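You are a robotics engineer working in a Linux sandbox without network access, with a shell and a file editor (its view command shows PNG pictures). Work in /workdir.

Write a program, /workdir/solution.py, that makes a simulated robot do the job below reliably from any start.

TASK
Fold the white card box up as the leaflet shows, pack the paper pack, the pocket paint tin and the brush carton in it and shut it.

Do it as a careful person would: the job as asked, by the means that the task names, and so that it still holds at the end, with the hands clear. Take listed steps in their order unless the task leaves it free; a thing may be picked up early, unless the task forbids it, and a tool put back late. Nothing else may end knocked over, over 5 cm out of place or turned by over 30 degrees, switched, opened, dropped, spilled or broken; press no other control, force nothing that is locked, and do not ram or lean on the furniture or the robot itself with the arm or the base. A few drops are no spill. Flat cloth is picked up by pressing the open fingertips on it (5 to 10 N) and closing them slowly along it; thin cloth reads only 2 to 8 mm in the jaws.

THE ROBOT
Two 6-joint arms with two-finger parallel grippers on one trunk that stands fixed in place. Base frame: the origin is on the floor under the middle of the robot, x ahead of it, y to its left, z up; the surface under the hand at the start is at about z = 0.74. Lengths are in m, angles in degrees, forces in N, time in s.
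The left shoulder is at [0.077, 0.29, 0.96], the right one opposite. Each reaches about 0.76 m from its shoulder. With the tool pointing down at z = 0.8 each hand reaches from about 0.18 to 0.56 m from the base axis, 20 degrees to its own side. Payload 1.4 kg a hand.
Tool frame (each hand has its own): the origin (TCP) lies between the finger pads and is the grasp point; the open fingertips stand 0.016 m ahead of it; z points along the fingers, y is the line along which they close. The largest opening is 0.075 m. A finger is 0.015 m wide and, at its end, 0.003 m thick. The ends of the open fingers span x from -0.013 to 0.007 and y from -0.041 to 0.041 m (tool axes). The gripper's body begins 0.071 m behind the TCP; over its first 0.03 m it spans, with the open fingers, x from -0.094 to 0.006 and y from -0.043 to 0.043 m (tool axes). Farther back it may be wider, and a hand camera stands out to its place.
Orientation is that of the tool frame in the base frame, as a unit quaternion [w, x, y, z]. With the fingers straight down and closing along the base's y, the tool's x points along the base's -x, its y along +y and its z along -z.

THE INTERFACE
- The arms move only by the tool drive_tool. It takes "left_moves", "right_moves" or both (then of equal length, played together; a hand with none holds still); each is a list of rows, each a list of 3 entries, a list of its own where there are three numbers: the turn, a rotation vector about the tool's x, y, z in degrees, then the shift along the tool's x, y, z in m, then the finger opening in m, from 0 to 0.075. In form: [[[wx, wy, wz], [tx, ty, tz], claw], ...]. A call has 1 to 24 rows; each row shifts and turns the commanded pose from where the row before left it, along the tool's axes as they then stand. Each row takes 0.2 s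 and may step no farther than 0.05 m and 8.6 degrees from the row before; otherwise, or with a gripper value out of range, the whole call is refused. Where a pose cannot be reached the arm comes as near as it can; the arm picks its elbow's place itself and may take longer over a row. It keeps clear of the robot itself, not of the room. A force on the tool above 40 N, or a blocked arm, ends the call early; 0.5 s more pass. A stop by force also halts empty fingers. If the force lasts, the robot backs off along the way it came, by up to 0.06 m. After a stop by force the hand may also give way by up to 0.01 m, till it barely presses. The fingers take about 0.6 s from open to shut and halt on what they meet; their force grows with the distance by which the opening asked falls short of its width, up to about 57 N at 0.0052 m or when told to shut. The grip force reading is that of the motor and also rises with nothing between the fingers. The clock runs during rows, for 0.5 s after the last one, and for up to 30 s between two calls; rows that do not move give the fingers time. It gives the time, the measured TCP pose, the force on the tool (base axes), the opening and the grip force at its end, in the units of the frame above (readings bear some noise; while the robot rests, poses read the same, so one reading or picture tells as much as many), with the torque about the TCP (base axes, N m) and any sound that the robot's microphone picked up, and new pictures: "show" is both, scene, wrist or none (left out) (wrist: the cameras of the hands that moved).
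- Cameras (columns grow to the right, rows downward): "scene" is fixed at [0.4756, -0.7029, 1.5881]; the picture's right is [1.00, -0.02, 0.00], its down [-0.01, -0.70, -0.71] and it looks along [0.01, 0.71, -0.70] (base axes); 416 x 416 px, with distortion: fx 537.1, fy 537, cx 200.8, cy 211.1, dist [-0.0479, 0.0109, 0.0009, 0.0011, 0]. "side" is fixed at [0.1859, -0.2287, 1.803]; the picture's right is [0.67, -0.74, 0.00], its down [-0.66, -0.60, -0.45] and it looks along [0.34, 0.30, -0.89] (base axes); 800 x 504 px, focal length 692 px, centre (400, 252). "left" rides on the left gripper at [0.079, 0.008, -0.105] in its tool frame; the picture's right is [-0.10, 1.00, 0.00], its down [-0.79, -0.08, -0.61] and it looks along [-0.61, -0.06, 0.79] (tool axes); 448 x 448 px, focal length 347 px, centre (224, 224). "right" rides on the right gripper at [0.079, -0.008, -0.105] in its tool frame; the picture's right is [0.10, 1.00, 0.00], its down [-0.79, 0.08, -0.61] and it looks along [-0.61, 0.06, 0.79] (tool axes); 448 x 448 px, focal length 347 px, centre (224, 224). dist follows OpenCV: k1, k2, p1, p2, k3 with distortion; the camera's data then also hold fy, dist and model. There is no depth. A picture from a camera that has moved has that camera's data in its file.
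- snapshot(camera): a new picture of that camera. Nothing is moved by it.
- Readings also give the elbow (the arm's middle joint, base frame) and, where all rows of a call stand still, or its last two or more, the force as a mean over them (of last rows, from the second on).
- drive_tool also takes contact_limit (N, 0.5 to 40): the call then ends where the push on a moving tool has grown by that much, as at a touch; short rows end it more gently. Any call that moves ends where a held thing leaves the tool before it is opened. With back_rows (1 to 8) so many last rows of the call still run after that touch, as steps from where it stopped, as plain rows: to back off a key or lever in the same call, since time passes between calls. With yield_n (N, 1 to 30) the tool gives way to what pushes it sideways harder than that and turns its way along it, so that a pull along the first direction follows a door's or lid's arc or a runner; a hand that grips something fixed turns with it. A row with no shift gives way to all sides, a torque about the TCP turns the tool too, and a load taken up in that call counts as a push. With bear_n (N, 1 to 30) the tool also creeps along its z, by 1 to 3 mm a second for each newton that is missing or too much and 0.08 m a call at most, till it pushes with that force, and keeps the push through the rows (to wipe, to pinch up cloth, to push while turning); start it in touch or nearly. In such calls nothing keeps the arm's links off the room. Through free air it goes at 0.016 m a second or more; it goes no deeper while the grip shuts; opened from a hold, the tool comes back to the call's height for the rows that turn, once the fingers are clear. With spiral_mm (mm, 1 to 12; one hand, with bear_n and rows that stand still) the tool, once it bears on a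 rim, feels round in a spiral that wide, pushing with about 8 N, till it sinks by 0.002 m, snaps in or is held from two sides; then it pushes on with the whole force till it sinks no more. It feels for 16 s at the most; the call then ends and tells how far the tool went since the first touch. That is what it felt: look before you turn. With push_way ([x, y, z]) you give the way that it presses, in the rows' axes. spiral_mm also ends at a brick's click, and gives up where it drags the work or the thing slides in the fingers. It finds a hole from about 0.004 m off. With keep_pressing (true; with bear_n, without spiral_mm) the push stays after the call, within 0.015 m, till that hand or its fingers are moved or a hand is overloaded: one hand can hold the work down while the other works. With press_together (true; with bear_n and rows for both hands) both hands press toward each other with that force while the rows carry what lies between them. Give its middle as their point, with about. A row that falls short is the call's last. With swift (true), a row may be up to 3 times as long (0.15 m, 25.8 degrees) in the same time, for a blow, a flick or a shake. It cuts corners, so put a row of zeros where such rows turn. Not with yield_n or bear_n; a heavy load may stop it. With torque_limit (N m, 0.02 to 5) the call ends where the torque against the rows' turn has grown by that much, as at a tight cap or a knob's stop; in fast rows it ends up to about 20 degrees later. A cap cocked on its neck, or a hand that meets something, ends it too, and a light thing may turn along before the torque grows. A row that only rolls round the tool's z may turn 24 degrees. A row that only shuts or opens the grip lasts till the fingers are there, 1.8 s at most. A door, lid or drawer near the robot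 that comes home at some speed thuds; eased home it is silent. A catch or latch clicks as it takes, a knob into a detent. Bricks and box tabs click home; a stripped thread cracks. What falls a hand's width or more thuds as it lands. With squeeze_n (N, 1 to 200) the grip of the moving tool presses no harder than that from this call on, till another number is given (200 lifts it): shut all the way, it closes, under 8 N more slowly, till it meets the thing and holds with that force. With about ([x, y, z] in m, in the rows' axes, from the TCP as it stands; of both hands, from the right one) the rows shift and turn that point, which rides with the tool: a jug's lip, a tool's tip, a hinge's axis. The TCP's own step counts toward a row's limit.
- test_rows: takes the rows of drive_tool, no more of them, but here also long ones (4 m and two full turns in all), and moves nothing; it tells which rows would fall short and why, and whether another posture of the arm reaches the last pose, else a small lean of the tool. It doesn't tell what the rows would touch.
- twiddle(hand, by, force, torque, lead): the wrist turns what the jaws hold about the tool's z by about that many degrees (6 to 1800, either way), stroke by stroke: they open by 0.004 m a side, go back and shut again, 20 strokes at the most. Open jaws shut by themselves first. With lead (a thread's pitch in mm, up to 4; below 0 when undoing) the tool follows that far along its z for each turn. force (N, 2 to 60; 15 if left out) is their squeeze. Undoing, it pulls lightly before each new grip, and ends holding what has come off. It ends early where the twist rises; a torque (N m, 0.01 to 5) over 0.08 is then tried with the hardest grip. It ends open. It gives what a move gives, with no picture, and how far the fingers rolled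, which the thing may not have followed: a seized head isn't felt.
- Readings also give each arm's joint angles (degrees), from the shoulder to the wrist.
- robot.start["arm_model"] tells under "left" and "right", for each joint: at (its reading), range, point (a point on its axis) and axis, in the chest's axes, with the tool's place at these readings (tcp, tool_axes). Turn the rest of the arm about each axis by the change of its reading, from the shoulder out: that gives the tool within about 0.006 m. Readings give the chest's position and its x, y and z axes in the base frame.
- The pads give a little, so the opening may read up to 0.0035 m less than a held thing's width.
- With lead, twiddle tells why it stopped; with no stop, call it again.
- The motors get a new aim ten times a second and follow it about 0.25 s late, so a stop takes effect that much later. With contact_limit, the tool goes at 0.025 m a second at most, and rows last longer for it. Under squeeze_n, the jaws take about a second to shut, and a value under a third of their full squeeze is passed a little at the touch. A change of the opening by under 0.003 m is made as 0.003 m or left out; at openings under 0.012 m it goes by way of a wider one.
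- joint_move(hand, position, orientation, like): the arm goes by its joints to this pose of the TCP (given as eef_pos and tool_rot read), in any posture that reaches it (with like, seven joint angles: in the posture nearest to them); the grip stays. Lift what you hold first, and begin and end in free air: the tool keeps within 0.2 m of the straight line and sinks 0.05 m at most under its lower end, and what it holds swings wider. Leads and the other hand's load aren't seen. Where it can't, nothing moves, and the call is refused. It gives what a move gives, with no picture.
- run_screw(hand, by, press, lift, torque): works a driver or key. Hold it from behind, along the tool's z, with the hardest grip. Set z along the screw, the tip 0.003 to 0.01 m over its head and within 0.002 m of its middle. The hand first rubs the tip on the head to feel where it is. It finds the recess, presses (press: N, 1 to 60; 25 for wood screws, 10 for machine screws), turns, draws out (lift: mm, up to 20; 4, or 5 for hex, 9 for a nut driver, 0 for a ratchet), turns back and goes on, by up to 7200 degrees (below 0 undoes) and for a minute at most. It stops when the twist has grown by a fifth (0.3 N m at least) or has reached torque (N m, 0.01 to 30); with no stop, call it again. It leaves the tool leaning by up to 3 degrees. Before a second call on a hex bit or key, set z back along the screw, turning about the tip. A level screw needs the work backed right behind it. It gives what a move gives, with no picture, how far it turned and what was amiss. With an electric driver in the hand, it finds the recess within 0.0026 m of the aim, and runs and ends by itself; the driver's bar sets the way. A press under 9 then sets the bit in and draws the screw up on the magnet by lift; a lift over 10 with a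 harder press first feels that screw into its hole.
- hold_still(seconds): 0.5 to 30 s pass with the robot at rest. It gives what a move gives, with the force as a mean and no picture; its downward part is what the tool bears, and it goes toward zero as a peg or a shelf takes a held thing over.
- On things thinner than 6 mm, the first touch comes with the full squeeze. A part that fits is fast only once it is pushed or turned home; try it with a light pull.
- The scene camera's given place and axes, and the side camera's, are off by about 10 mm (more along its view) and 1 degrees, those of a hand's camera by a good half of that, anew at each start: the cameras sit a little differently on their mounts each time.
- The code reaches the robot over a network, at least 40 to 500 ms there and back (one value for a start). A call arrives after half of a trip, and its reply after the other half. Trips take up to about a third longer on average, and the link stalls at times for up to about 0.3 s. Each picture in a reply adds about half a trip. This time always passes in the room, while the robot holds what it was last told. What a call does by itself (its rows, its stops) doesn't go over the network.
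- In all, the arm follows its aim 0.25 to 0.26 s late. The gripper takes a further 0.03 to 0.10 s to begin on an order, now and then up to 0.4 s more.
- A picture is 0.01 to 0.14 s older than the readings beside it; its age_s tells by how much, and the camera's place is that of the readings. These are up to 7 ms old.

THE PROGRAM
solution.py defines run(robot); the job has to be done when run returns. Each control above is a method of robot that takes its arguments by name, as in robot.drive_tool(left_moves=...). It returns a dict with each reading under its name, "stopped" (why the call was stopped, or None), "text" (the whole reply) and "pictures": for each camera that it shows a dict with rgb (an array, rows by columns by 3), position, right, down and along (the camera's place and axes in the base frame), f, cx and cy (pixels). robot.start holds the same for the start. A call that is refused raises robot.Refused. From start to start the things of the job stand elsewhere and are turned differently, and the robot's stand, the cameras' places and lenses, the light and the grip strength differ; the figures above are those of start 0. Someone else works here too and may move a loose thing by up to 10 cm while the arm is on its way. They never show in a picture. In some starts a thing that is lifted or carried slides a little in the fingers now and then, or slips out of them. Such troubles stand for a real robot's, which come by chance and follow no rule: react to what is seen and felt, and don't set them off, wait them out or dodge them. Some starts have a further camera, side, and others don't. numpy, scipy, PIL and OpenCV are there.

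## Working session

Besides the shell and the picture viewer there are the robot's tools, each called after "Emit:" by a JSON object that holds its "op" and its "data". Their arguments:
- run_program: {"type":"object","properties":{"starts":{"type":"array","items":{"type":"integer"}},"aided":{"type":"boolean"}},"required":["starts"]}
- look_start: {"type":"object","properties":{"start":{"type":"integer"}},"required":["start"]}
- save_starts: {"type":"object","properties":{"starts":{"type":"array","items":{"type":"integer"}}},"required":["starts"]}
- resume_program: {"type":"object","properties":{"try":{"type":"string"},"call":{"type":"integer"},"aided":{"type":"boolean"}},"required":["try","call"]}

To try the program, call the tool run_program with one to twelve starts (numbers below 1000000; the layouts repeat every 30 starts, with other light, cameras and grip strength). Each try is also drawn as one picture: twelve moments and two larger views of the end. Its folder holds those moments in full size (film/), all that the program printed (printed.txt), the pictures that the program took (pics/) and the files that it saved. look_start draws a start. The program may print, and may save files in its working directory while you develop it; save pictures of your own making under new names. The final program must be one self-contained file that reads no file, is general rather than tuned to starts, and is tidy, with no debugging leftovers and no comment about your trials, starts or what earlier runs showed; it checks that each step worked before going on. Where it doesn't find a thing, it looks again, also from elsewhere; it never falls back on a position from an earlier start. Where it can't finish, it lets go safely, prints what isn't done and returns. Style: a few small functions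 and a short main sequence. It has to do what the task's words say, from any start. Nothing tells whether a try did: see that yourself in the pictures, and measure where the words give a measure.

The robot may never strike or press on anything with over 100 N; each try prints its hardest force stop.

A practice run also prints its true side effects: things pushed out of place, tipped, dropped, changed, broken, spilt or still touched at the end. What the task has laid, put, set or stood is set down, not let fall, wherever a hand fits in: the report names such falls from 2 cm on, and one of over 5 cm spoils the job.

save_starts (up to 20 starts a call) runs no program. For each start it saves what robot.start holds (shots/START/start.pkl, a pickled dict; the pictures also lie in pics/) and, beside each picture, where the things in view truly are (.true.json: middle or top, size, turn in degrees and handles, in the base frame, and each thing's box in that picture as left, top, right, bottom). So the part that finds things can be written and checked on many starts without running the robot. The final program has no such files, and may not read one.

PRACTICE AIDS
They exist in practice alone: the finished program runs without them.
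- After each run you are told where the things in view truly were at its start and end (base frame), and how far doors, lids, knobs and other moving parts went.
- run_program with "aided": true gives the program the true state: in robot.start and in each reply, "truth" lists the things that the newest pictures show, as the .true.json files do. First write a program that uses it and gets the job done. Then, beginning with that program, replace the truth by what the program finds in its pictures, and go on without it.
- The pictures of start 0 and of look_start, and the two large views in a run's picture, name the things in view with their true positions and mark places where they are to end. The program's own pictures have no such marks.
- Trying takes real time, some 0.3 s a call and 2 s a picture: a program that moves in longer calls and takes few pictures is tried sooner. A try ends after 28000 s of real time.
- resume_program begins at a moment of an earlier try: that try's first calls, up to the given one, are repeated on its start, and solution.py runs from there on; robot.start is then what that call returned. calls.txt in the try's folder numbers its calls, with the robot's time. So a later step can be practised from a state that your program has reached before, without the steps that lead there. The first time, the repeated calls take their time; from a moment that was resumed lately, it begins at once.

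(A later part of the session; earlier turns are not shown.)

```bash
cd /workdir && cat c_job.py c_fold.py
```

```text
from c_see import *

# ---------------------------------------------------------------- moving about and looking

PARK = {"left": (0.20, 0.47, 0.97), "right": (0.20, -0.47, 0.97)}


def azimuth(vector):
    return np.degrees(np.arctan2(vector[1], vector[0]))


class Job(Robot):
    """The robot together with what it knows of the box and the things to pack."""

    def __init__(self, link):
        super().__init__(link)
        self.world = World(self)
        self.fixed = ["side", "scene"] if "side" in link.start["pictures"] else ["scene"]
        self.place, self.calibrated = None, []
        self.items = [Item("paper pack", (88, 55, 16), (8, 42, 0.33), (-22, 35, 0)),
                      Item("paint tin", (95, 45, 18), (150, 205, 0.2), (-22, -27, 0)),
                      Item("brush carton", (110, 24, 17), (245, 325, 0.15), (52, 4, -90))]

    @property
    def box(self):
        return self.world.box

    def picture(self, name):
        picture = Picture(name, self.link.snapshot(camera=name)["pictures"][name], self)
        picture.calibrate(self.world.state[World.PARTS[name]])
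        return picture

    def rise(self, arm, height):
        tip, R = arm.goal
        if tip[2] < TABLE + height - 0.003:
            self.move(arm, np.r_[tip[:2], TABLE + height], R)

    def travel(self, arm, tip, R, opening=None, height=0.1):
        """Go to a pose by way of free air."""
        self.rise(arm, height)
        above = np.r_[tip[:2], max(tip[2], TABLE + height)]
        q = arm.posture(above, R)
        if q is None or not self.swing(arm, q, opening):
            raise Failed(f"the {arm.name} hand cannot get there")
        if tip[2] < above[2] - 0.001:
            self.move(arm, tip, R)

    def park(self, arm, height=0.08):
        tip = np.array(PARK[arm.name])
        if np.linalg.norm(arm.goal[0] - tip) > 0.04:
            self.travel(arm, tip, tool(azimuth(tip - arm.points[0])), OPEN, height)

    def stand_clear(self):
        """Let go of everything and take both hands away."""
        for arm in self.arms:
            for move in (lambda: self.follow({arm: [(None, None, min(arm.width + 0.012, OPEN), FREE)] * 4}, squeeze_n=200),
                         lambda: self.rise(arm, 0.04), lambda: self.rise(arm, 0.1), lambda: self.park(arm, 0)):
                with contextlib.suppress(Failed, self.link.Refused):
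                    move()

    def calibrate(self, arm, target):
        """Learn the arm's errors from several views of the blank."""
        if arm.name in self.calibrated:
            return
        ahead, reach = azimuth(target - arm.points[0]), np.clip(np.linalg.norm((target - arm.points[0])[:2]), 0.36, 0.54)
        pictures = []
        for farther, height, roll, lean, aside in ((-0.06, 0.17, 0, 5, 0), (0.0, 0.13, 70, 15, 30),
                                                   (0.02, 0.1, -70, 15, -30), (-0.1, 0.1, 0, 20, 0)):
            tip = arm.points[0] * [1, 1, 0] + yaw(ahead) @ [reach + farther, 0, TABLE + height]
            self.travel(arm, tip, tool(ahead + roll, max(lean, 220 * (reach + farther - 0.41)), ahead + aside), OPEN)
            pictures.append(self.picture(arm.name))
            if not self.world.observe(pictures[-1]):
                self.world.relocate([self.picture(name) for name in self.fixed], ())
                self.world.observe(pictures[-1])
            dev.check(self, pictures[-1:], (), [1])
        self.world.observe_fingertips(pictures)
        self.calibrated.append(arm.name)

    def survey(self, arm, names=()):
        """Find the box again after it was handled, and the angle that some creases have kept."""
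        world = self.world
        names = sorted({*names, *world.doubtful()}, key=NAMES.index)
        pictures = [self.picture(name) for name in ((arm.name, self.fixed[0]) if arm else self.fixed)]
        shares = world.relocate(pictures, names)
        if names:
            for k, name in enumerate(names):
                world.scan(pictures, name, names[k + 1:])
            shares = np.maximum(shares, [world.observe(picture) for picture in pictures])
        dev.check(self, pictures, names, shares)
        if not any(shares):
            raise Failed("the box is not to be seen")

    def pin(self, arm, point, R, push, way):
        """Hold the card down with the shut fingertips, which come in from the side."""
        self.travel(arm, point + 0.05 * UP - way, R, 0.0)
        if not (self.move(arm, point + 0.012 * UP, step=0.02)
                and self.follow({arm: [(point - 0.003 * UP,), (point, R, None, wrench(push))]}, step=0.008)):
            raise Failed(f"the {arm.name} hand cannot hold the box down")

    def unpin(self, arm, way):
        tip = arm.goal[0]
        self.retreat(arm, [(None, None, None, FREE), (tip + 0.015 * UP,), (tip + 0.07 * UP - way,)])
from c_job import *

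# ---------------------------------------------------------------- folding

# Panels that are raised from the table: width, places along the crease (mm) and tilts at which the hand clears the rest.
TILTS = (0, 12, -12, 24, -24, 36)
FLAT = {"left side": (49.7, (30, 50, 0, -30), TILTS), "right side": (49.7, (30, 50, 0, -30), TILTS),
        "left wing": (40.7, (15,), TILTS), "right wing": (40.7, (15,), TILTS),
        "flap": (41.4, (-25,), (0, 12, 24)), "inner": (50.1, (-18,), (13, 24))}


class Crease:
    """A panel whose crease lies on the table, seen in a cut across the crease."""

    def __init__(self, box, name, along=0.0, blade=1, tilt=0.0):
        k = NAMES.index(name)
        self.name, self.hold = name, (along, blade, tilt)
        self.creases = ("top", "inner") if name == "inner" else (name,)
        self.axis = box.hinges[k]
        self.out = cross(UP, self.axis)
        way = box.axes[:, 1] if abs(self.axis @ box.axes[:, 1]) > 0.5 else box.axes[:, 0]
        self.origin = np.mean([box.pivots[NAMES.index(n)] for n in self.creases], axis=0) + along / 1000 * way
        self.width, self.angle = FLAT[name][0], sum(box[n] for n in self.creases)
        self.upright = tool(azimuth(blade * self.axis), tilt, azimuth(blade * self.axis))

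    def point(self, out, up):
        """A point out from the crease and up from the table, in mm."""
        return np.r_[self.origin[:2], TABLE] + (out * self.out + up * UP) / 1000

    def arc(self, angle, radius, behind=0.0):
        """A point on the panel folded to an angle, or behind it."""
        return self.origin + about(self.axis, angle) @ (radius * self.out - behind * UP) / 1000

    def expect(self, bot, angle, spread):
        bot.world.expect(self.name, angle - sum(bot.box[name] for name in self.creases[:-1]), spread)

    def hand(self, lean):
        """Jaws across the crease, turned about it the way that the panel folds."""
        return about(self.axis, lean) @ self.upright

    def straddle(self, inner, outer, depth=0.0):
        """Tip, turn and opening that put the inner fingertip on one point, and the outer pad on another."""
        span = outer - inner
        lean = np.degrees(np.arctan2(span[2], span @ self.out) - np.arcsin(depth / np.linalg.norm(span)))
        opening = np.sqrt(span @ span - depth ** 2)
        return inner + about(self.axis, lean) @ self.out * opening / 2, self.hand(lean), opening


def reach_crease(bot, arm, name):
    """A place along the crease and a turn of the hand at which it can do all its work there."""
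    for most, tilt, along, blade in itertools.product((35, 28, 21), FLAT[name][2], FLAT[name][1], (1, -1)):
        poses = [(5, 20, most), (-15, 25, most), (28, 0, -3), (15, 80, 0), (-45, 80, 0), (10, 15, 18), (-35, 5, 10)]
        crease = Crease(bot.box, name, along, blade, tilt)
        if all(arm.posture(crease.point(out, up), crease.hand(lean)) is not None for out, up, lean in poses):
            return crease
    raise Failed(f"the {name} is out of reach")


def sprung(peak):
    """The angle that a crease keeps after it was bent to a peak."""
    return max(0.68 * (peak - 18), 0.0)


def bear_down(bot, arm, tip, R, push, aside=0.0):
    """Lower the open jaws onto the card and press."""
    low = tip + 0.012 * UP
    bot.follow({arm: [(np.r_[(tip + aside)[:2], arm.goal[0][2]], R, OPEN), (low + aside,)]}, step=0.02)
    bot.follow({arm: [(low - 0.004 * UP,), (tip - 0.001 * UP,), (tip - 0.002 * UP, R, OPEN, push)]}, step=0.006, swing=4)


def lift_off(bot, arm, crease):
    tip = arm.goal[0]
    bot.retreat(arm, [(None, None, OPEN, arm.push / 2), (None, None, OPEN, FREE), (tip + 0.01 * UP,), (tip + 0.015 * UP,),
                      (crease.point(12, 75), crease.hand(0))])


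def prise(bot, arm, crease):
    """Lift a panel by its edge, with the inner fingertip holding the card down."""
    start = crease.angle if crease.angle > 4 else 0
    edge = crease.arc(start, crease.width, 1.4)
    depth = edge[2] - TABLE
    inner = edge + (CARD - depth) * UP - (OPEN - 0.007) * crease.out
    tip, R, _ = crease.straddle(inner, edge + 0.007 * crease.out, depth)
    bear_down(bot, arm, tip, R, wrench(-19 * UP, 0.5 * (inner - tip)))
    tip, R, span = crease.straddle(inner, edge, depth)
    bot.follow({arm: [(tip - 0.002 * UP, R, span - 0.015)] * 3}, squeeze_n=12)
    dev.note = '%.0f/%.0f gf%.0f z%.0f' % (1000 * arm.width, 1000 * span, arm.grip, 1000 * (arm.pose[0][2] - TABLE))
    crease.expect(bot, crease.angle + 3, 6)
    if arm.width > span - 0.011:
        inner = edge + (CARD - depth) * UP - arm.width * crease.out
        steps = []
        for share in np.linspace(1, 6, 6) / 6:
            angle = start + 46 * share
            edge = crease.arc(angle, crease.width, 1.4)
            tip, R, span = crease.straddle(inner, edge, depth)
            raising = about(crease.axis, angle) @ UP * 4 * min((angle - start) / 15, 1)
            steps.append((tip - 0.002 * UP, R, span - 0.015,
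                          wrench(-27 * UP - 4.5 * share * crease.out, inner - tip) + wrench(raising, edge - tip)))
        bot.play({arm: arm.track(steps, 0.05, 16)})
        if arm.grip > 2:
            R = arm.pose[1]
            height = 0.004 + arm.width * abs(R[2, 1]) + depth * abs(R[2, 2])
            crease.expect(bot, max(sprung(np.degrees(np.arcsin(min(1000 * height / crease.width, 1)))), start), 3)
    dev.prised(bot, arm, crease)
    lift_off(bot, arm, crease)


def pinch(bot, arm, crease):
    """Close the jaws on a raised panel while they lift it; gives how far from the crease they hold it, or None."""
    R = crease.hand(0)
    depth = min(crease.arc(crease.angle, crease.width, 1.4)[2] - TABLE - 0.004, 0.03)

    def pose(angle, gap=None):
        slant = np.radians(angle)
        gap = depth / np.tan(slant) + CARD / np.sin(slant) if gap is None else gap
        return crease.arc(angle, crease.width, 1.4) - depth * UP - crease.out * gap / 2, R, max(gap - 0.003, 0)

    tip = pose(crease.angle, OPEN - 0.026)[0]
    bot.follow({arm: [(np.r_[tip[:2], arm.goal[0][2]], R, OPEN), (tip,)]}, step=0.015)
    angles = np.degrees(np.arctan2(1, np.linspace(1 / np.tan(np.radians(crease.angle)), 0, 9)))
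    bot.follow({arm: [pose(angle) for angle in angles]}, step=0.012)
    bot.follow({arm: [(None, None, 0.0)] * 4})
    dev.status(bot, 'pinched %.0f gf%.0f' % (1000 * depth, arm.grip), [arm])
    return crease.width - 1000 * depth if arm.width > 0.001 else None


def farthest(arm, crease, radius):
    """How far the hand can turn a pinched panel."""
    most = 115
    while most < 130 and arm.posture(crease.arc(most + 5, radius), crease.hand(most - 80)) is not None:
        most += 5
    return most


def bend(bot, arm, crease, radius, most):
    """Turn a pinched panel past upright and back."""
    path = [(crease.arc(angle, radius), crease.hand(angle - 90), 0.0) for angle in np.linspace(90, most, 8)]
    bot.follow({arm: [(*pose, np.r_[-2 * UP, 0.3 * crease.axis]) for pose in path[1:]]}, swing=8)
    bot.link.hold_still(seconds=1.5)
    dev.status(bot, 'bent %d' % most, [arm])
    bot.follow({arm: [(*pose, FREE) for pose in path[-2::-1]]}, swing=8)
    crease.expect(bot, sprung(most), 8)


def crush(bot, arm, crease, most):
    """Push a standing panel over with the outer finger, while the inner fingertip holds the card down."""
    radius = 0.6 * crease.width
    depth = (crease.width - radius) / 1000
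    inner = crease.point(-crease.width - 3, 2.8)
    steps = []
    for angle in np.linspace(crease.angle, most, 12):
        contact, beyond = (crease.width, depth) if angle < 122 else (radius, 0.0)
        tip, R, span = crease.straddle(inner, crease.arc(angle, contact, 1.4), beyond)
        outer = 2 * tip - inner
        load = np.interp(angle, [crease.angle, 100, 150], [0, 5, 11]) * (about(crease.axis, angle) @ UP)
        steps.append((tip, R, span - 0.001, wrench(-25 * UP - load, inner - tip) + wrench(load, outer - tip)))
    tip, R, _ = crease.straddle(inner, inner + OPEN * about(crease.axis, 6) @ crease.out)
    bear_down(bot, arm, tip, R, wrench(-19 * UP, inner - tip), 0.016 * crease.out)
    bot.play({arm: arm.track(steps, 0.05, 12)})
    bot.link.hold_still(seconds=1.5)
    dev.status(bot, 'crushed %.0f gf%.0f' % (dev.leaned(bot, arm, crease), arm.grip), [arm])
    bot.play({arm: arm.track([(*step[:3], step[3] * share) for step, share in zip(steps[::-2], (1, 1, 0.8, 0.6, 0.4))], 0.05, 12)})
    crease.expect(bot, sprung(most - 5), 8)
    lift_off(bot, arm, crease)


def let_go(bot, arm):
    tip = arm.goal[0]
    bot.follow({arm: [(tip, None, 0.03, FREE)] * 2 + [(tip, None, OPEN), (np.r_[tip[:2], TABLE + 0.085],)]})


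def find_crease(bot, arm, name):
    """Hover over a panel and measure it."""
    crease = reach_crease(bot, arm, name)
    bot.travel(arm, crease.point(12 if crease.angle < 60 else -45, 80), crease.hand(0), OPEN, 0.08)
    bot.survey(arm, (name,))
    return Crease(bot.box, name, *crease.hold)


def take_panel(bot, arm, name):
    """Raise a panel until the jaws hold it upright; gives its crease and the radius held."""
    for _ in range(8):
        crease = find_crease(bot, arm, name)
        if crease.angle < 23:
            prise(bot, arm, crease)
        elif radius := pinch(bot, arm, crease):
            crease.expect(bot, max(sprung(90), crease.angle), 8)
            return crease, radius
        else:
            crease.expect(bot, crease.angle, 12)
            let_go(bot, arm)
    raise Failed(f"the {name} does not come up")


def fold_panel(bot, arm, name, wanted, peak):
    """Fold a panel so far past upright that it keeps the wanted angle when it springs back."""
    crushed = 0
    for _ in range(12):
        crease = find_crease(bot, arm, name)
        if crease.angle > wanted - 2 * crushed:
            return
        if crease.angle < 23:
            prise(bot, arm, crease)
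        elif crease.angle > 62:
            crush(bot, arm, crease, peak + 3 * crushed)
            crushed += 1
        else:
            if radius := pinch(bot, arm, crease):
                bend(bot, arm, crease, radius, min(peak, farthest(arm, crease, radius)))
            else:
                crease.expect(bot, crease.angle, 12)
            let_go(bot, arm)
    raise Failed(f"the {name} does not stay up")


def carry(bot, arm, place):
    """Slide the box that the hand holds toward another place, as far as the hand can turn."""
    world, (tip, R), centre = bot.world, arm.goal, bot.box.centre
    start = world.state[world.PLACE].copy()
    change = np.r_[place[:2] - start[:2], wrap(place[2] - start[2])]
    path, done = [(tip, R)], np.zeros(3)
    for step in np.linspace(0, change, 3 + int(abs(change[2]) / 8))[1:]:
        pose = centre + np.r_[step[:2], 0] / 1000 + yaw(step[2]) @ (tip - centre), yaw(step[2]) @ R
        if arm.posture(*pose) is None:
            break
        path, done = path + [pose], step
    bot.follow({arm: path}, step=0.012, swing=4)
    dev.status(bot, 'carried', [arm])
    world.reset(world.PLACE, start + done, [6, 6, 2])


def set_box(bot, place, within=(13, 14, 3.5)):
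    """Bring the box to a place (x, y in mm, yaw) by one of its sides, unless it is there."""
    for _ in range(6):
        miss = bot.world.state[World.PLACE] - place
        if np.all(np.abs([*miss[:2], wrap(miss[2])]) < within):
            return
        bot.park(bot.right)
        take_panel(bot, bot.left, "left side")
        if abs(wrap(miss[2])) > 70:                      # crosswise, the blank needs more room in front of the robot
            carry(bot, bot.left, [455, bot.box.centre[1] * 1000, bot.box.yaw])
            carry(bot, bot.left, [455, bot.box.centre[1] * 1000, 50 * np.sign(wrap(miss[2]))])
        if abs(wrap(bot.box.yaw - place[2])) <= 70:      # the side shoves the box when it springs back
            carry(bot, bot.left, np.add(place, [0.45 * (bot.box["left side"] - 85), 0, 0]))
        let_go(bot, bot.left)
        bot.survey(bot.left, ("left side",))
    raise Failed("the box does not stay in place")


def ear_line(box, name, angle):
    """The foot of an ear's crease, and the way that the ear points when it is turned by an angle."""
    across, along = 1 if "right" in name else -1, 1 if "back" in name else -1
    return box.at(86.5 * across, 73.2 * along), yaw(across * along * angle) @ box.axes[:, 1] * along


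def turn_ear(bot, arm, name, most):
    """Pinch an ear and turn it into the box."""
    def pose(angle, height=0.027):
        foot, way = ear_line(bot.box, name, angle)
        return foot + 0.042 * way + height * UP, tool(azimuth(way if "left" in name else -way))

    bot.move(arm, *pose(bot.box[name]), step=0.02)
    bot.move(arm, opening=0.0)
    dev.status(bot, 'ear', [arm])
    if arm.width > 0.001:
        bot.follow({arm: [pose(angle) for angle in np.linspace(bot.box[name], most, 20)] + [()] * 12}, swing=8)
        dev.status(bot, 'turned', bot.arms)
        bot.follow({arm: [pose(angle) for angle in np.linspace(most, sprung(most), 9)]}, swing=8)
        bot.world.expect(name, sprung(most) - 4, 6)
    bot.follow({arm: [(None, None, 0.04)] * 3 + [(arm.goal[0] + 0.05 * UP,)]})


def squeeze_ear(bot, arm, name, most):
    """Squeeze an ear toward its side wall, with the jaws round the outside of their corner."""
    def pose(angle, height=0.022, slack=0.0):
        half = np.radians(90 - angle / 2)
        foot, way = ear_line(bot.box, name, 90 + angle / 2)
        tip = foot + (0.036 * np.cos(half) - 0.005 - slack / 2) * way + 0.6 * slack * bot.box.axes[:, 0] + height * UP
        return tip, tool(azimuth(-way)), 0.072 * np.sin(half) + CARD + slack, wrench(2 * np.sin(half) * way * (slack == 0))

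    start, rest = bot.box[name], sprung(most) - 4
    bot.follow({arm: [pose(start, 0.075, 0.018), pose(start, 0.022, 0.018)]}, step=0.02, swing=8)
    bot.follow({arm: [pose(angle) for angle in np.linspace(start, most, 12)] + [()] * 15}, swing=8)
    dev.status(bot, 'squeezed', bot.arms)
    bot.follow({arm: [pose(angle, 0.022, 0.004) for angle in np.linspace(most, rest, 7)]
                + [pose(rest, 0.022, 0.018), pose(rest, 0.075, 0.018)]}, swing=8)
    bot.world.expect(name, rest, 6)


def fold_ear(bot, name, wanted):
    """Fold an ear in while the right hand holds the card down; on the far side the fingers do not fit behind it."""
    left, right = bot.arms
    far = "right" in name
    for again in range(3):
        foot, way = ear_line(bot.box, name, bot.box[name])
        bot.travel(left, foot + 0.042 * way + 0.075 * UP, tool(azimuth(-way if far else way)), 0.06, 0.075)
        axes, most = bot.box.axes, wanted + 69 + 4 * again
        hold = bot.box.at(-40 if far else 40, -105 if "back" in name else -160, 2.8)
        bot.pin(right, hold, axes @ tool(0, 45, 60), -22 * UP, 0.055 * axes[:, 1])
        bot.survey(left)
        if bot.box[name] < 60 or not far:
            turn_ear(bot, left, name, 130 if far else most)
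        if bot.box[name] > 60 and far:
            squeeze_ear(bot, left, name, most)
        bot.unpin(right, 0.065 * axes[:, 1])
        bot.park(right)
        bot.survey(left, (name,))
        if bot.box[name] > wanted - 4 - 2 * again:
            return
    raise Failed(f"the {name} does not stay folded")


def fold_inner(bot):
    """Crease the inner wall, and set the box in place by it."""
    arm = bot.left
    for _ in range(3):
        crease, radius = take_panel(bot, arm, "inner")
        carry(bot, arm, bot.place)
        crease = Crease(bot.box, "inner", *crease.hold)
        bend(bot, arm, crease, radius, farthest(arm, crease, radius))
        let_go(bot, arm)
        if find_crease(bot, arm, "inner").angle > 58:
            return
    raise Failed("the inner wall does not stay creased")
```

```bash
cd /workdir && cat c_lid.py c_main.py
```

```text
from c_item import *

# ---------------------------------------------------------------- the lid


def lid_point(angle, along, inward=0.0):
    """Place (y, z) of a point along the lid and inward of it, when the lid has swung up by an angle."""
    back = min(0.87 * angle, 90)
    return [76.5, 1.4] + 50 * sideways(back) + along * sideways(angle) + inward * sideways(angle + 90)


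def lid_pose(box, angle, along, lean, opening, ahead=0, down=0, finger=1):
    """The rear fingertip (or the front one, -1) on the outside of the lid, pushing ahead and down."""
    middle = lid_point(angle, along, -2) + finger * opening / 2 * sideways(180 - lean)
    return (box.at(20, *middle), about(box.axes[:, 0], -lean) @ box.axes @ tool(0, 15, 0), opening / 1000,
            wrench(box.axes @ [0, -ahead, -down]))


def corner_pose(box, angle, flap, *push):
    """One fingertip on the lid and the other on its flap, which they fold to an angle."""
    span = 28 * sideways(angle) + 24 * sideways(angle + flap) + 2 * sideways(angle + 90) - 1.4 * sideways(angle + flap + 90)
    return lid_pose(box, angle, 115, wrap(180 - azimuth(span)), np.linalg.norm(span), *push)


def notch_pose(box, angle, gap=0, ahead=0, down=3):
    """One fingertip behind the back wall, pushing ahead, and the other pressing down on the lid."""
    rear, front = np.array([78 + gap, 40]), lid_point(angle, 52, -2)
    lever = box.axes @ [0, *(front - rear)] / 2000
    return (box.at(20, *(front + rear) / 2), about(box.axes[:, 0], azimuth(rear - front)) @ box.axes @ tool(0, 15, 0),
            2 * np.linalg.norm(lever),
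            wrench(-ahead * box.axes[:, 1], -lever) + wrench(box.axes @ [0, *down * sideways(angle + 90)], lever))


def tuck_pose(box, angle, flap, off=0):
    """The shut fingertips on the outside of the flap, pushing it in."""
    inward = sideways(angle + flap + 90)
    y, z = lid_point(angle, 143) + 27 * sideways(angle + flap) - (2 + off) * inward
    return front_pose(box, 10, y, z, 50, 0, *0.1 * (flap - 55) * (off == 0) * inward)


def clamp_pose(box, y, z, lean, opening, down=0):
    """The jaws across the left end of the front wall, where the wrist is out of the lid's way."""
    return box.at(-58, y, z), about(box.axes[:, 0], lean) @ box.axes @ tool(0, 32, 0), opening / 1000, wrench(-down * UP)


def clamp(bot):
    """Hold the box by its front wall with the right hand."""
    arm = bot.right
    bot.park(bot.left)
    bot.travel(arm, *clamp_pose(bot.box, -73, 80, 0, 75)[:3], 0.08)
    bot.survey(arm)
    bot.follow({arm: [clamp_pose(bot.box, -75, z, 0, 30) for z in (80, 80, 26)]}, step=0.012)
    bot.follow({arm: [clamp_pose(bot.box, -73, 26, 0, 0, down) for down in (0, 0, 0, 8)]})
    dev.status(bot, 'clamp', [arm])
    if not 0.005 < arm.width < 0.016:
        raise Failed("the front wall was missed")


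def unclamp(bot):
    keys = [(-73, 26, 0, 22)] * 3 + [(-77, 65, 15, 22), (-150, 75, 35, 22), (-200, 100, 45, 0)]
    bot.follow({bot.right: [clamp_pose(bot.box, *key) for key in keys]}, step=0.01)
    bot.anchor(bot.right)


def fold_lid(bot):
    """Fold the wings square, and the flap only so far that its spring will hold the lid shut."""
    arm = bot.left
    clamp(bot)
    for name in ("left wing", "right wing"):
        fold_panel(bot, arm, name, 87, 155)
    for _ in range(3):
        if find_crease(bot, arm, "flap").angle > 52:
            unclamp(bot)
            return bot.survey(arm)
        bend(bot, arm, *take_panel(bot, arm, "flap"), 108)
        let_go(bot, arm)
    raise Failed("the flap does not stay folded")


def lift_lid(bot):
    """Draw the lid up by a wing, so that it stays clear of the table."""
    arm = bot.left

    def pose(angle, opening, higher=0):
        R = about(bot.box.axes[:, 0], angle - 10) @ bot.box.axes @ tool(-90)
        return bot.box.at(82.1, *lid_point(angle, 105, 20 + higher)), R, opening

    bot.travel(arm, *pose(0, 0.05, 60), 0.08)
    bot.survey(arm)
    bot.follow({arm: [pose(0, 0.04, 60), pose(0, 0.04)] + [pose(0, 0.0)] * 4}, step=0.015)
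    dev.status(bot, 'pinched', [arm])
    if arm.width < 0.001:
        raise Failed("the wing was missed")
    bot.follow({arm: [pose(angle, 0.0) for angle in np.linspace(0, 55, 12)] + [()] * 5}, step=0.015)
    dev.status(bot, 'lifted', [arm])
    bot.follow({arm: [pose(angle, 0.0) for angle in np.linspace(55, 17, 8)] + [pose(17, 0.04)] * 3 + [pose(17, 0.04, 50)]},
               step=0.015)
    bot.world.expect("back", 15, 4)


def raise_lid(bot):
    """Swing the lid up from behind, until the left hand holds the box down by it and the right one can leave."""
    left = bot.left
    clamp(bot)
    if bot.box["back"] + bot.box["lid"] < 9:
        lift_lid(bot)
    box = bot.box
    bot.travel(left, *lid_pose(box, 8, 200, 18, 75)[:3], 0.125)
    for name in ("back", "lid"):
        bot.world.expect(name, 40, 25)
    keys = [(7, 190, 32, 75), (7, 160, 42, 75), (10, 128, 45, 75), (28, 124, 45, 75), (45, 120, 45, 75), (68, 117, 45, 75, 1),
            (90, 115, 45, 75, 1.5), (102, 115, 45, 75, 1.5)]
    bot.follow({left: [lid_pose(box, *key) for key in keys]}, step=0.012)
    bot.follow({left: [corner_pose(box, 102, 56, 1.5, 0), corner_pose(box, 102, 76, 0, 3.5)]}, step=0.008)
    dev.status(bot, 'corner', [left]); dev.lid_state(bot)
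    unclamp(bot)


def lid_angle(box, picture):
    """How far the lid has swung, from where the bright flap ends against the dark inside."""
    angles = np.arange(137, 164, 0.5)
    edges = [[box.at(x, *lid_point(angle, 143) + 41.4 * sideways(angle + 60)) for x in range(-30, 30, 5)] for angle in angles]
    light = lookup(picture.white[..., None], picture.project(np.array(edges))).mean((1, 2))
    drops = light[:-2] - light[2:]
    dev.say('lid', angles[1 + drops.argmax()], drops.max())
    if drops.max() < 0.3:
        raise Failed("the flap is not to be seen")
    return angles[1 + drops.argmax()]


def tip_lid(bot):
    """Bring the lid over, and move the left hand's fingers to either side of its hinge."""
    box = bot.box
    keys = [(135, 115, 22, 50, 0, 2), (145, 110, 42, 75, 0, 2), (145, 55, 42, 75, 0, 2.5), (142, 125, 32, 75, 0, 2.5, -1),
            (142, 58, 32, 75, 0, 2.5, -1)]
    bot.follow({bot.left: [corner_pose(box, 115, 76, 0, 3), corner_pose(box, 125, 76, 0, 2.5)]
                + [lid_pose(box, *key) for key in keys]}, step=0.008)


def tuck(bot):
    """Lower the lid with the left hand, which also backs the box, while the right one steers the flap in."""
    (left, right), box = bot.arms, bot.box
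    bot.follow({left: [notch_pose(box, 150, 16), notch_pose(box, 150)]}, step=0.008)
    bot.follow({right: [front_pose(box, 10, -120, 120, 50, 0, 0, 0)]}, step=0.015)
    dev.status(bot, 'notch', bot.arms); dev.lid_state(bot); dev.save(bot)
    angle = lid_angle(box, bot.picture("right"))
    if dev.spoil('tuck'): return
    bot.follow({right: [tuck_pose(box, angle, 60, off) for off in (25, 10)]}, step=0.015)
    for angle, flap in ((angle + 1, 68), (max(angle, 155), 85), (158, 98), (160, 103)):
        backing = notch_pose(box, angle, 0, 0.04 * (flap - 55))[3]
        bot.follow({right: [tuck_pose(box, angle, flap)], left: [(None, None, None, backing)]}, step=0.006, swing=3)
        dev.status(bot, 'push', bot.arms)
    bot.follow({left: [notch_pose(box, angle, 0, 2, down) for angle, down in ((160, 5), (163, 6), (166, 7), (170, 9), (175, 11))],
                right: [tuck_pose(box, 162, 103)]}, step=0.006, swing=2)
    dev.status(bot, 'down', bot.arms); dev.lid_state(bot)
    bot.follow({right: [front_pose(box, 10, y, z, 50, 0, 0, 0) for y, z in ((-72, 70), (-120, 100))]}, step=0.008, swing=3)
    bot.follow({left: [notch_pose(box, 180, 2, 0, 14)] * 3}, step=0.006, swing=3)
    dev.status(bot, 'pressed', bot.arms)
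    bot.follow({left: [notch_pose(box, 180, 8, 0, 0), notch_pose(box, 165, 16, 0, 0)]}, step=0.008)


def lid_swing(bot):
    """How far the lid stays swung over, as the fixed cameras see it."""
    world, pictures = bot.world, [bot.picture(name) for name in bot.fixed]
    choices = [{"back": back, "lid": lid, "flap": 88 if back + lid > 164 else 60}
               for back in range(30, 91, 4) for lid in range(12, 93 if back == 90 else 65, 4)]
    for _ in range(2):
        scores = world.match(pictures, choices); dev.say(np.round(scores[:-21].max()), np.round(scores[-21:]))
        for name, angle in choices[np.argmax(world.match(pictures, choices))].items():
            world.expect(name, angle)
        world.relocate(pictures, ())
    dev.check(bot, pictures, ("back", "lid"), [1]); dev.lid_state(bot)
    return bot.box["back"] + bot.box["lid"]


def shut(bot):
    raise_lid(bot)
    tip_lid(bot)
    tuck(bot)
    bot.follow({bot.left: [(bot.box.at(20, 110, 100),), (bot.box.at(20, 160, 120),)]}, step=0.01)
    for arm in bot.arms:
        bot.park(arm)
    if lid_swing(bot) < 165:
        raise Failed("the lid does not stay shut")
from c_lid import *

# ---------------------------------------------------------------- the job


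def begin(bot):
    """Find the blank, and choose where on the table to work on it."""
    bot.stand_clear()
    pictures = [bot.picture(name) for name in bot.fixed]
    if not bot.world.find_blank(pictures):
        raise Failed("the blank is not to be seen")
    bot.calibrate(bot.left, bot.box.at(0, 30))
    for picture in pictures:
        picture.calibrate(bot.world.state[World.PARTS[picture.name]])
    bot.place = np.array([np.clip(1000 * table_edge(pictures) + 82, 408, 422), 197, -1])
    dev.say('edge', table_edge(pictures), bot.place)


def clear_table(bot):
    set_box(bot, [bot.place[0], np.clip(1000 * bot.box.centre[1] + 30, bot.place[1], 290), 0], (20, 40, 6))
    bot.park(bot.left)
    bot.calibrate(bot.right, bot.box.at(0, -130))
    make_room(bot)


def fold_front(bot):
    roll_front(bot)
    seat_front(bot)


def attempt(bot, step, *arguments):
    """Do a step, starting it afresh if it fails; False if it cannot be done."""
    for again in range(3):
        if again and dev.ONCE: break
        try:
            if again and bot.place is not None:
                bot.survey(None)
            if step not in (begin, clear_table) and bot.box["back"] < 30:
                set_box(bot, bot.place)
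            step(bot, *arguments)
            return True
        except (Failed, bot.link.Refused) as trouble:
            print("Trouble:", trouble)
            bot.stand_clear()
    return False


def run(robot):
    robot = dev.Link(robot)
    bot = Job(robot)
    steps = [("find the blank", begin), ("make room for folding", clear_table),
             *[(f"fold the {name}", fold_panel, bot.left, name, 78, 145) for name in ("right side", "left side")],
             *[(f"fold the {name} ear", fold_ear, f"{name} ear", angle)
               for name, angle in (("left back", 92), ("right back", 92), ("right front", 86), ("left front", 86))],
             ("crease the inner wall", fold_inner), ("roll in the front wall", fold_front), ("fold the wings and flap", fold_lid),
             *[(f"pack the {item.name}", pack, item) for item in bot.items], ("shut the box", shut)]
    steps = dev.resume(bot, steps)
    for done, (_, *step) in enumerate(steps):
        dev.stage(bot, _)
        if not attempt(bot, *step):
            print("Not done:", ", ".join(name for name, *_ in steps[done:]))
            return
    print("The box is folded, packed and shut.")
```

```bash
cd /workdir && cat c_item.py c_roll.py
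```

```text
from c_roll import *

# ---------------------------------------------------------------- the things to pack

GRASP, HOVER = 0.005, 0.078              # heights of the fingertips when they take a thing, and when they look at it
LOOKOUTS = [("right", (0.42, -0.14), 15), ("right", (0.31, -0.2), 0), ("right", (0.58, -0.14), 35), ("right", (0.48, -0.32), 20),
            ("left", (0.42, 0.17), 10), ("left", (0.46, 0.06), 20)]


def above(point, height):
    return np.r_[point[:2], TABLE + height]


def before(item, R):
    """Where the fingertips hover to point at an item."""
    return above(item.centre - HOVER * R[:, 2], HOVER)


def reaches(arm, tip, R):
    """Whether an arm gets to a pose without stretching out."""
    q = arm.posture(tip, R)
    return q is not None and q[2] > 34


def grasp(arm, item, leans):
    """Turn and lean at which a hand reaches an item with its jaws across it, or None."""
    ahead = azimuth(item.centre - arm.points[0])
    blade = ahead + wrap(2 * (item.yaw - ahead)) / 2
    for lean in (-12,) if item.centre[0] < 0.29 else leans:
        R = tool(blade, lean, blade)
        if all(reaches(arm, tip, R) for tip in (above(item.centre, 0), before(item, R))):
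            return R, lean
    return None


def towing(arm, item):
    """A point on a far item's top, toward its near end and its far edge, and a turn at which the hand reaches it."""
    axes = yaw(item.yaw)
    along, across, _ = axes.T @ unit((item.centre - arm.points[0]) * [1, 1, 0])
    point = above(item.centre + axes @ [-0.025 * along ** 3, 0.008 * across, 0], item.size[2])
    ahead = azimuth(point - arm.points[0])
    turns = [tool(ahead - 90, lean, ahead) for lean in range(24, 68, 7)]
    return point, next((R for R in turns if reaches(arm, point + 0.02 * R[:, 2], R)), turns[-1])


def sightings(bot, item):
    """Look for an item from ever more places, pausing whenever there is a place to try."""
    if item.centre is not None:
        yield
    bot.stand_clear()
    for name in bot.fixed:
        if item.find(bot.picture(name)):
            yield
    for name, point, lean in LOOKOUTS:
        arm, other = bot.arms if name == "left" else bot.arms[::-1]
        ahead = azimuth(point - arm.points[0][:2])
        bot.park(other)
        bot.travel(arm, above(point, 0.17), tool(ahead, lean, ahead), OPEN, HOVER)
        if item.find(bot.picture(name)):
            yield


def hover(bot, item, arms):
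    """Bring the first hand that reaches an item over it; gives the hand and its grasp, or None for towing."""
    holds = [(arm, grasp(arm, item, (0, 15, 30) if arm is bot.right else (0,))) for arm in arms]
    arm, hold = next((pair for pair in holds if pair[1]), holds[-1])
    bot.park(bot.left if arm is bot.right else bot.right)
    if hold:
        bot.travel(arm, before(item, hold[0]), hold[0], OPEN, HOVER)
    else:
        point, R = towing(arm, item)
        bot.travel(arm, point - 0.09 * R[:, 2], R, OPEN, HOVER)
    return arm, hold


def find_item(bot, item, arms):
    """Hover right over an item, seeing it clearly; gives the hand and its grasp."""
    for _ in sightings(bot, item):
        with contextlib.suppress(Failed):
            for _ in range(4):
                (arm, hold), centre, angle = hover(bot, item, arms), item.centre, item.yaw
                clear = item.find(bot.picture(arm.name), centre - 0.19, centre + 0.19)
                dev.item(bot, item, clear)
                turned = wrap(2 * (item.yaw - angle)) / 2
                if np.linalg.norm(item.centre - centre) < 0.009 and abs(turned) < 5:
                    if clear > 0.95:
                        return arm, hold and (yaw(turned) @ hold[0], hold[1])
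                    break
    item.centre = None
    raise Failed(f"the {item.name} is not to be seen")


def room(bot, item, points):
    """How far some points are from the box and from the other items."""
    others = [other.outline() for other in bot.items if other is not item and other.centre is not None]
    taken = np.concatenate([bot.box.surface()[::3], *others])
    return np.linalg.norm(np.array(points)[:, None, :2] - taken[:, :2], axis=2).min()


def tow(bot, arm, item):
    """Draw an item nearer with the shut fingertips on its top."""
    point, R = towing(arm, item)
    out = (item.centre - arm.points[0]) * [1, 1, 0]
    length = np.clip(np.linalg.norm(out) - 0.46, 0.05, 0.2)
    ways = [length * yaw(angle)[:, 0] for angle in (180, 165, 195, 150, 210, 135, 225, 245, 265)]
    ways = [way for way in ways if (item.centre + way)[0] > 0.38 and np.linalg.norm(out + way) < np.linalg.norm(out) - 0.3 * length]
    way = max(ways or [-length * unit(out)],
              key=lambda way: min(room(bot, item, np.linspace(item.centre + 0.4 * way, item.centre + way, 6)), 0.06))
    bot.follow({arm: [(point - 0.09 * R[:, 2], R, 0.0)] * 3 + [(point - 0.015 * R[:, 2],)]}, step=0.02)
    bot.follow({arm: [(point,), (point, R, None, wrench(-6 * UP))]}, step=0.006)
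    dev.status(bot, 'on item', [arm])
    if arm.pose[0][2] > TABLE + 0.007:
        bot.move(arm, point + way, push=wrench(2 * unit(way) - 6 * UP), step=0.012)
    dev.status(bot, 'towed', [arm])
    item.centre = item.centre + (arm.pose[0] - point) * [1, 1, 0]
    bot.retreat(arm, [(None, None, None, FREE), (above(arm.goal[0], 0.035),), (above(arm.goal[0] - 0.04 * R[:, 2], HOVER),)])


def pick(bot, arm, item, R):
    """Take an item gently across its width; False if the jaws do not hold it."""
    opening = min(item.size[1] + 0.022, OPEN)
    bot.follow({arm: [(before(item, R), R, opening), (above(item.centre, GRASP),), (above(item.centre, -0.002),)]}, step=0.015)
    floor = arm.pose[0][2] - TABLE
    dev.say('floor', round(1000 * floor, 1))
    if floor < 0.01:
        bot.move(arm, above(item.centre, floor + GRASP + 0.002))
        for _ in range(3):
            bot.follow({arm: [(None, None, 0.0)] * 7}, squeeze_n=10)
            if arm.grip > 4:
                break
    dev.status(bot, 'picked gf%.0f' % arm.grip, [arm])
    if -0.011 < arm.width - item.size[1] < 0.004:
        return True
    bot.retreat(arm, [(None, None, opening)] * 4 + [(before(item, R),)])
    return False


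def set_down(bot, arm, item, tip, R):
    """Carry the held item low over the table, set it down and let go."""
    height = max(arm.goal[0][2] - TABLE, 0.036)
    if bot.follow({arm: [(above(arm.goal[0], height),), (above(tip, height), R)]}, step=0.02, holding=True):
        bot.move(arm, tip, step=0.01, holding=True)
    dev.status(bot, 'set down', [arm])
    release(bot, arm, item)


def release(bot, arm, item):
    tip, R = arm.pose
    item.centre, item.yaw = above(tip, item.size[2] / 2), azimuth(R[:, 0])
    bot.follow({arm: [(None, None, item.size[1] + 0.007)] * 5})
    bot.retreat(arm, [(above(arm.goal[0], 0.025),)] * int(tip[2] < TABLE + 0.02) + [(before(item, R),)])


def stow(bot, arm, item):
    """Set the held item into its place in the box, or back where it was if the box is not there."""
    def slot(height):
        return bot.box.at(*item.slot[:2], 1000 * height), bot.box.axes @ tool(item.slot[2])

    start = arm.goal
    try:
        if not bot.follow({arm: [(above(start[0], HOVER),), slot(HOVER)]}, step=0.02, holding=True):
            return release(bot, arm, item)
        bot.survey(arm)
        (tip, R), slid = arm.pose, 0.0
        if item.find(bot.picture(arm.name), tip - 0.11, tip + 0.11, tip[2] - GRASP):
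            slid = (item.centre - tip) @ R[:, 0]
        dev.status(bot, 'slid %.0f score %.2f' % (1000 * slid, item.score), [arm])
        tip, R = slot(GRASP + CARD - 0.001)
        set_down(bot, arm, item, tip - slid * R[:, 0], R)
    except Failed:
        set_down(bot, arm, item, *start)
        raise


def shift(bot, item, arms, spots, done):
    """Move an item until it is where it is wanted: the right hand to a free spot, the left hand into the box."""
    for _ in range(10):
        arm, hold = find_item(bot, item, arms)
        if done():
            return
        if not hold:
            tow(bot, arm, item)
        elif not pick(bot, arm, item, hold[0]):
            continue
        elif arm is bot.left:
            stow(bot, arm, item)
        else:
            spot = max(spots, key=lambda spot: min(room(bot, item, [spot]), 0.075))
            set_down(bot, arm, item, above(spot, GRASP - 0.001), tool(spot[2], hold[1], spot[2]))
    raise Failed(f"the {item.name} does not get to its place")


def make_room(bot):
    """Take the items off the part of the table where the box is to be folded."""
    def clear(item):
        return item.outline()[:, 1].max() < bot.place[1] / 1000 - 0.225 or item.outline()[:, 0].min() > 0.59

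    spots = [(x, y, 0) for y in (-0.1, -0.14, -0.18, -0.22, -0.3) for x in (0.5, 0.45, 0.4)]
    for item in bot.items:
        if item.centre is None:
            next(sightings(bot, item), None)
    for item in sorted(bot.items, key=lambda item: 0 if item.centre is None else item.centre[0]):
        if item.centre is None or not clear(item):
            shift(bot, item, [bot.right], spots, lambda: clear(item))
    bot.park(bot.right)


def pack(bot, item):
    """Bring an item in front of the box with the right hand, and into it with the left."""
    def inside():
        corners = np.array([bot.box.local(corner) for corner in item.outline()])
        return np.all(np.abs(corners[:, :2] - [0, 5]) < [81, 71])

    shift(bot, item, bot.arms, [(0.4, 0.02, 0), (0.39, -0.01, 0), (0.44, 0.03, 0)], inside)
from c_fold import *

# ---------------------------------------------------------------- the rolled front wall


def front_pose(box, x, y, z, lean, opening, *push):
    """The jaws across the front wall, with the outer fingertip at (y, z) and a push (y, z)."""
    R = about(box.axes[:, 0], lean) @ box.axes @ tool(0, 26, 0)
    return box.at(x, *([y, z] + opening / 2 * sideways(lean))), R, opening / 1000, wrench(box.axes @ [0, *push])


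def raising(box):
    """The outer finger gets under the front wall and swings it up."""
    start, keys = max(box["front"], 0), []
    for angle in np.linspace(start, 83, 10):
        along, normal = sideways(180 - angle), sideways(90 - angle)
        y, z = [-70.5, -5.6] + np.interp(angle, [0, 45], [57, 51]) * along - 1.4 * normal
        force = np.interp(angle - start, [0, 15], [0, 4]) * normal - 2 * along * (angle < 50)
        keys.append([np.interp(angle, [35, 83], [-8, -35]), min(y, -83), z, 46, 75, *force])
    x, y, z = keys[0][:3]
    return [front_pose(box, *key) for key in [[x, y - 26, z + 12, 46, 75, 0, 0], [x, y - 22, z - 2, 46, 75, 0, 0]] + keys]


def rolling(box):
    """The outer fingertip keeps the front wall upright, and the inner one takes the inner wall over and down."""
    keys = [[-82, 42, 46, 60, 3, 0], [-82, 41, 40, 43, 2, -3], [-83, 38, 30, 42, 0, -6], [-86, 33, 20, 41, -2, -9],
            [-85, 28, 12, 35, -2, -9], [-83, 23, 6, 27, -1, -7], [-81, 19, 3, 17, 1, -4]]
    return [front_pose(box, -35, *key) for key in keys]


def lift_front(bot):
    """Draw the front wall up by the inner wall, so that it stays clear of the table."""
    arm = bot.right

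    def pose(front, opening, above=0, lift=0):
        y, z = [-76.5, 1.4] + 55 * sideways(180 - front) + [0, 27 + above]
        return front_pose(bot.box, -8, y - opening / 2, z, 0, opening, 0, lift)

    bot.travel(arm, *front_pose(bot.box, -8, -178, 85, 0, 75, 0, 0)[:3], 0.085)
    bot.survey(arm)
    bot.follow({arm: [front_pose(bot.box, -8, -178, z, 0, 75, 0, 0) for z in (85, 28)]}, step=0.015)
    bot.follow({arm: [pose(0, 30)] * 2 + [pose(0, 0)] * 3})
    dev.status(bot, 'pinched', [arm])
    if arm.width < 0.001:
        raise Failed("the inner wall was missed")
    bot.follow({arm: [pose(15, 0, 0, 3), pose(30, 0, 0, 5), pose(45, 0, 0, 6)] + [()] * 5}, step=0.008)
    dev.status(bot, 'lifted', [arm])
    bot.follow({arm: [pose(32, 0), pose(22, 0)] + [pose(22, 40)] * 3}, step=0.008)
    bot.world.expect("front", 21, 4)
    dev.status(bot, 'lowered', [arm])


def roll_front(bot):
    """Swing the front wall up over the ears and take the inner wall down inside, ending with the jaws on both."""
    left, right = bot.arms
    axes, bot.clicks = bot.box.axes, 0
    bot.pin(left, bot.box.at(20, 25, 2.8), axes @ tool(0, 25, -70), axes @ [0, -2, -22], axes @ [0.004, -0.012, 0])
    if bot.box["front"] < 17:
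        lift_front(bot)
    else:
        bot.travel(right, *raising(bot.box)[0][:3], 0.125)
    path = raising(bot.box)
    bot.guide(right, path[:2], (2, 4))
    dev.status(bot, 'behind', [right])
    bot.world.expect("front", 40, 15)
    if not bot.follow({right: path[2:]}, step=0.007, swing=2):
        raise Failed("the front wall does not come up")
    dev.status(bot, 'raised', [right, left])
    bot.guide(right, rolling(bot.box), (3, 10))
    bot.follow({right: [front_pose(bot.box, -35, -74, 18, 2, 0, 0, -3)] * 3}, step=0.01)
    dev.status(bot, 'clamped', [right, left])
    if not 0.005 < right.width < 0.02 or right.pose[0][2] > TABLE + 0.045:
        raise Failed("the inner wall did not roll in")
    bot.world.expect("top", 40, 8)
    bot.world.expect("inner", 75, 12)


def seat_front(bot):
    """Press the rolled wall down with the fingers' slanted edge, while the other hand keeps its tabs over their slots."""
    (left, right), box = bot.arms, bot.box
    R = box.axes @ tool(90, 42, -95)
    bot.follow({left: [(None, None, None, FREE), (box.at(20, 25, 20),), (box.at(35, 35, 95),), (box.at(48, 0, 105), R)]}, step=0.02)
    for beyond in (12, 17, 7):
        y = box.local(right.pose[0])[1] - beyond
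        bot.move(left, box.at(48, y, 85), step=0.02)
        bot.move(right, None, None, 0.013, FREE)
        bot.follow({left: [(box.at(48, y, 70),), (box.at(48, y, 53), R, None, wrench(-8 * UP))]}, step=0.006)
        bot.move(left, push=wrench(-28 * UP), swing=2)
        dev.status(bot, 'pressed', bot.arms)
        for opening in (0.0, 0.013, 0.0, 0.018):
            if bot.clicks < 2:
                bot.follow({right: [(None, None, opening)] * 4})
                dev.status(bot, 'wiggle gf%.0f' % right.grip, [left, right]); dev.roll_state(bot)
        bot.retreat(left, [(None, None, None, FREE), (box.at(48, y, 85),)])
        if bot.clicks >= 2:
            break
    else:
        raise Failed("the front wall's tabs did not click home")
    for name in ("left side", "right side", "left front ear", "right front ear", "front", "top", "inner"):
        bot.world.expect(name, {"top": 84, "inner": 95}.get(name, 89.5), 1)
    bot.stand_clear()
```

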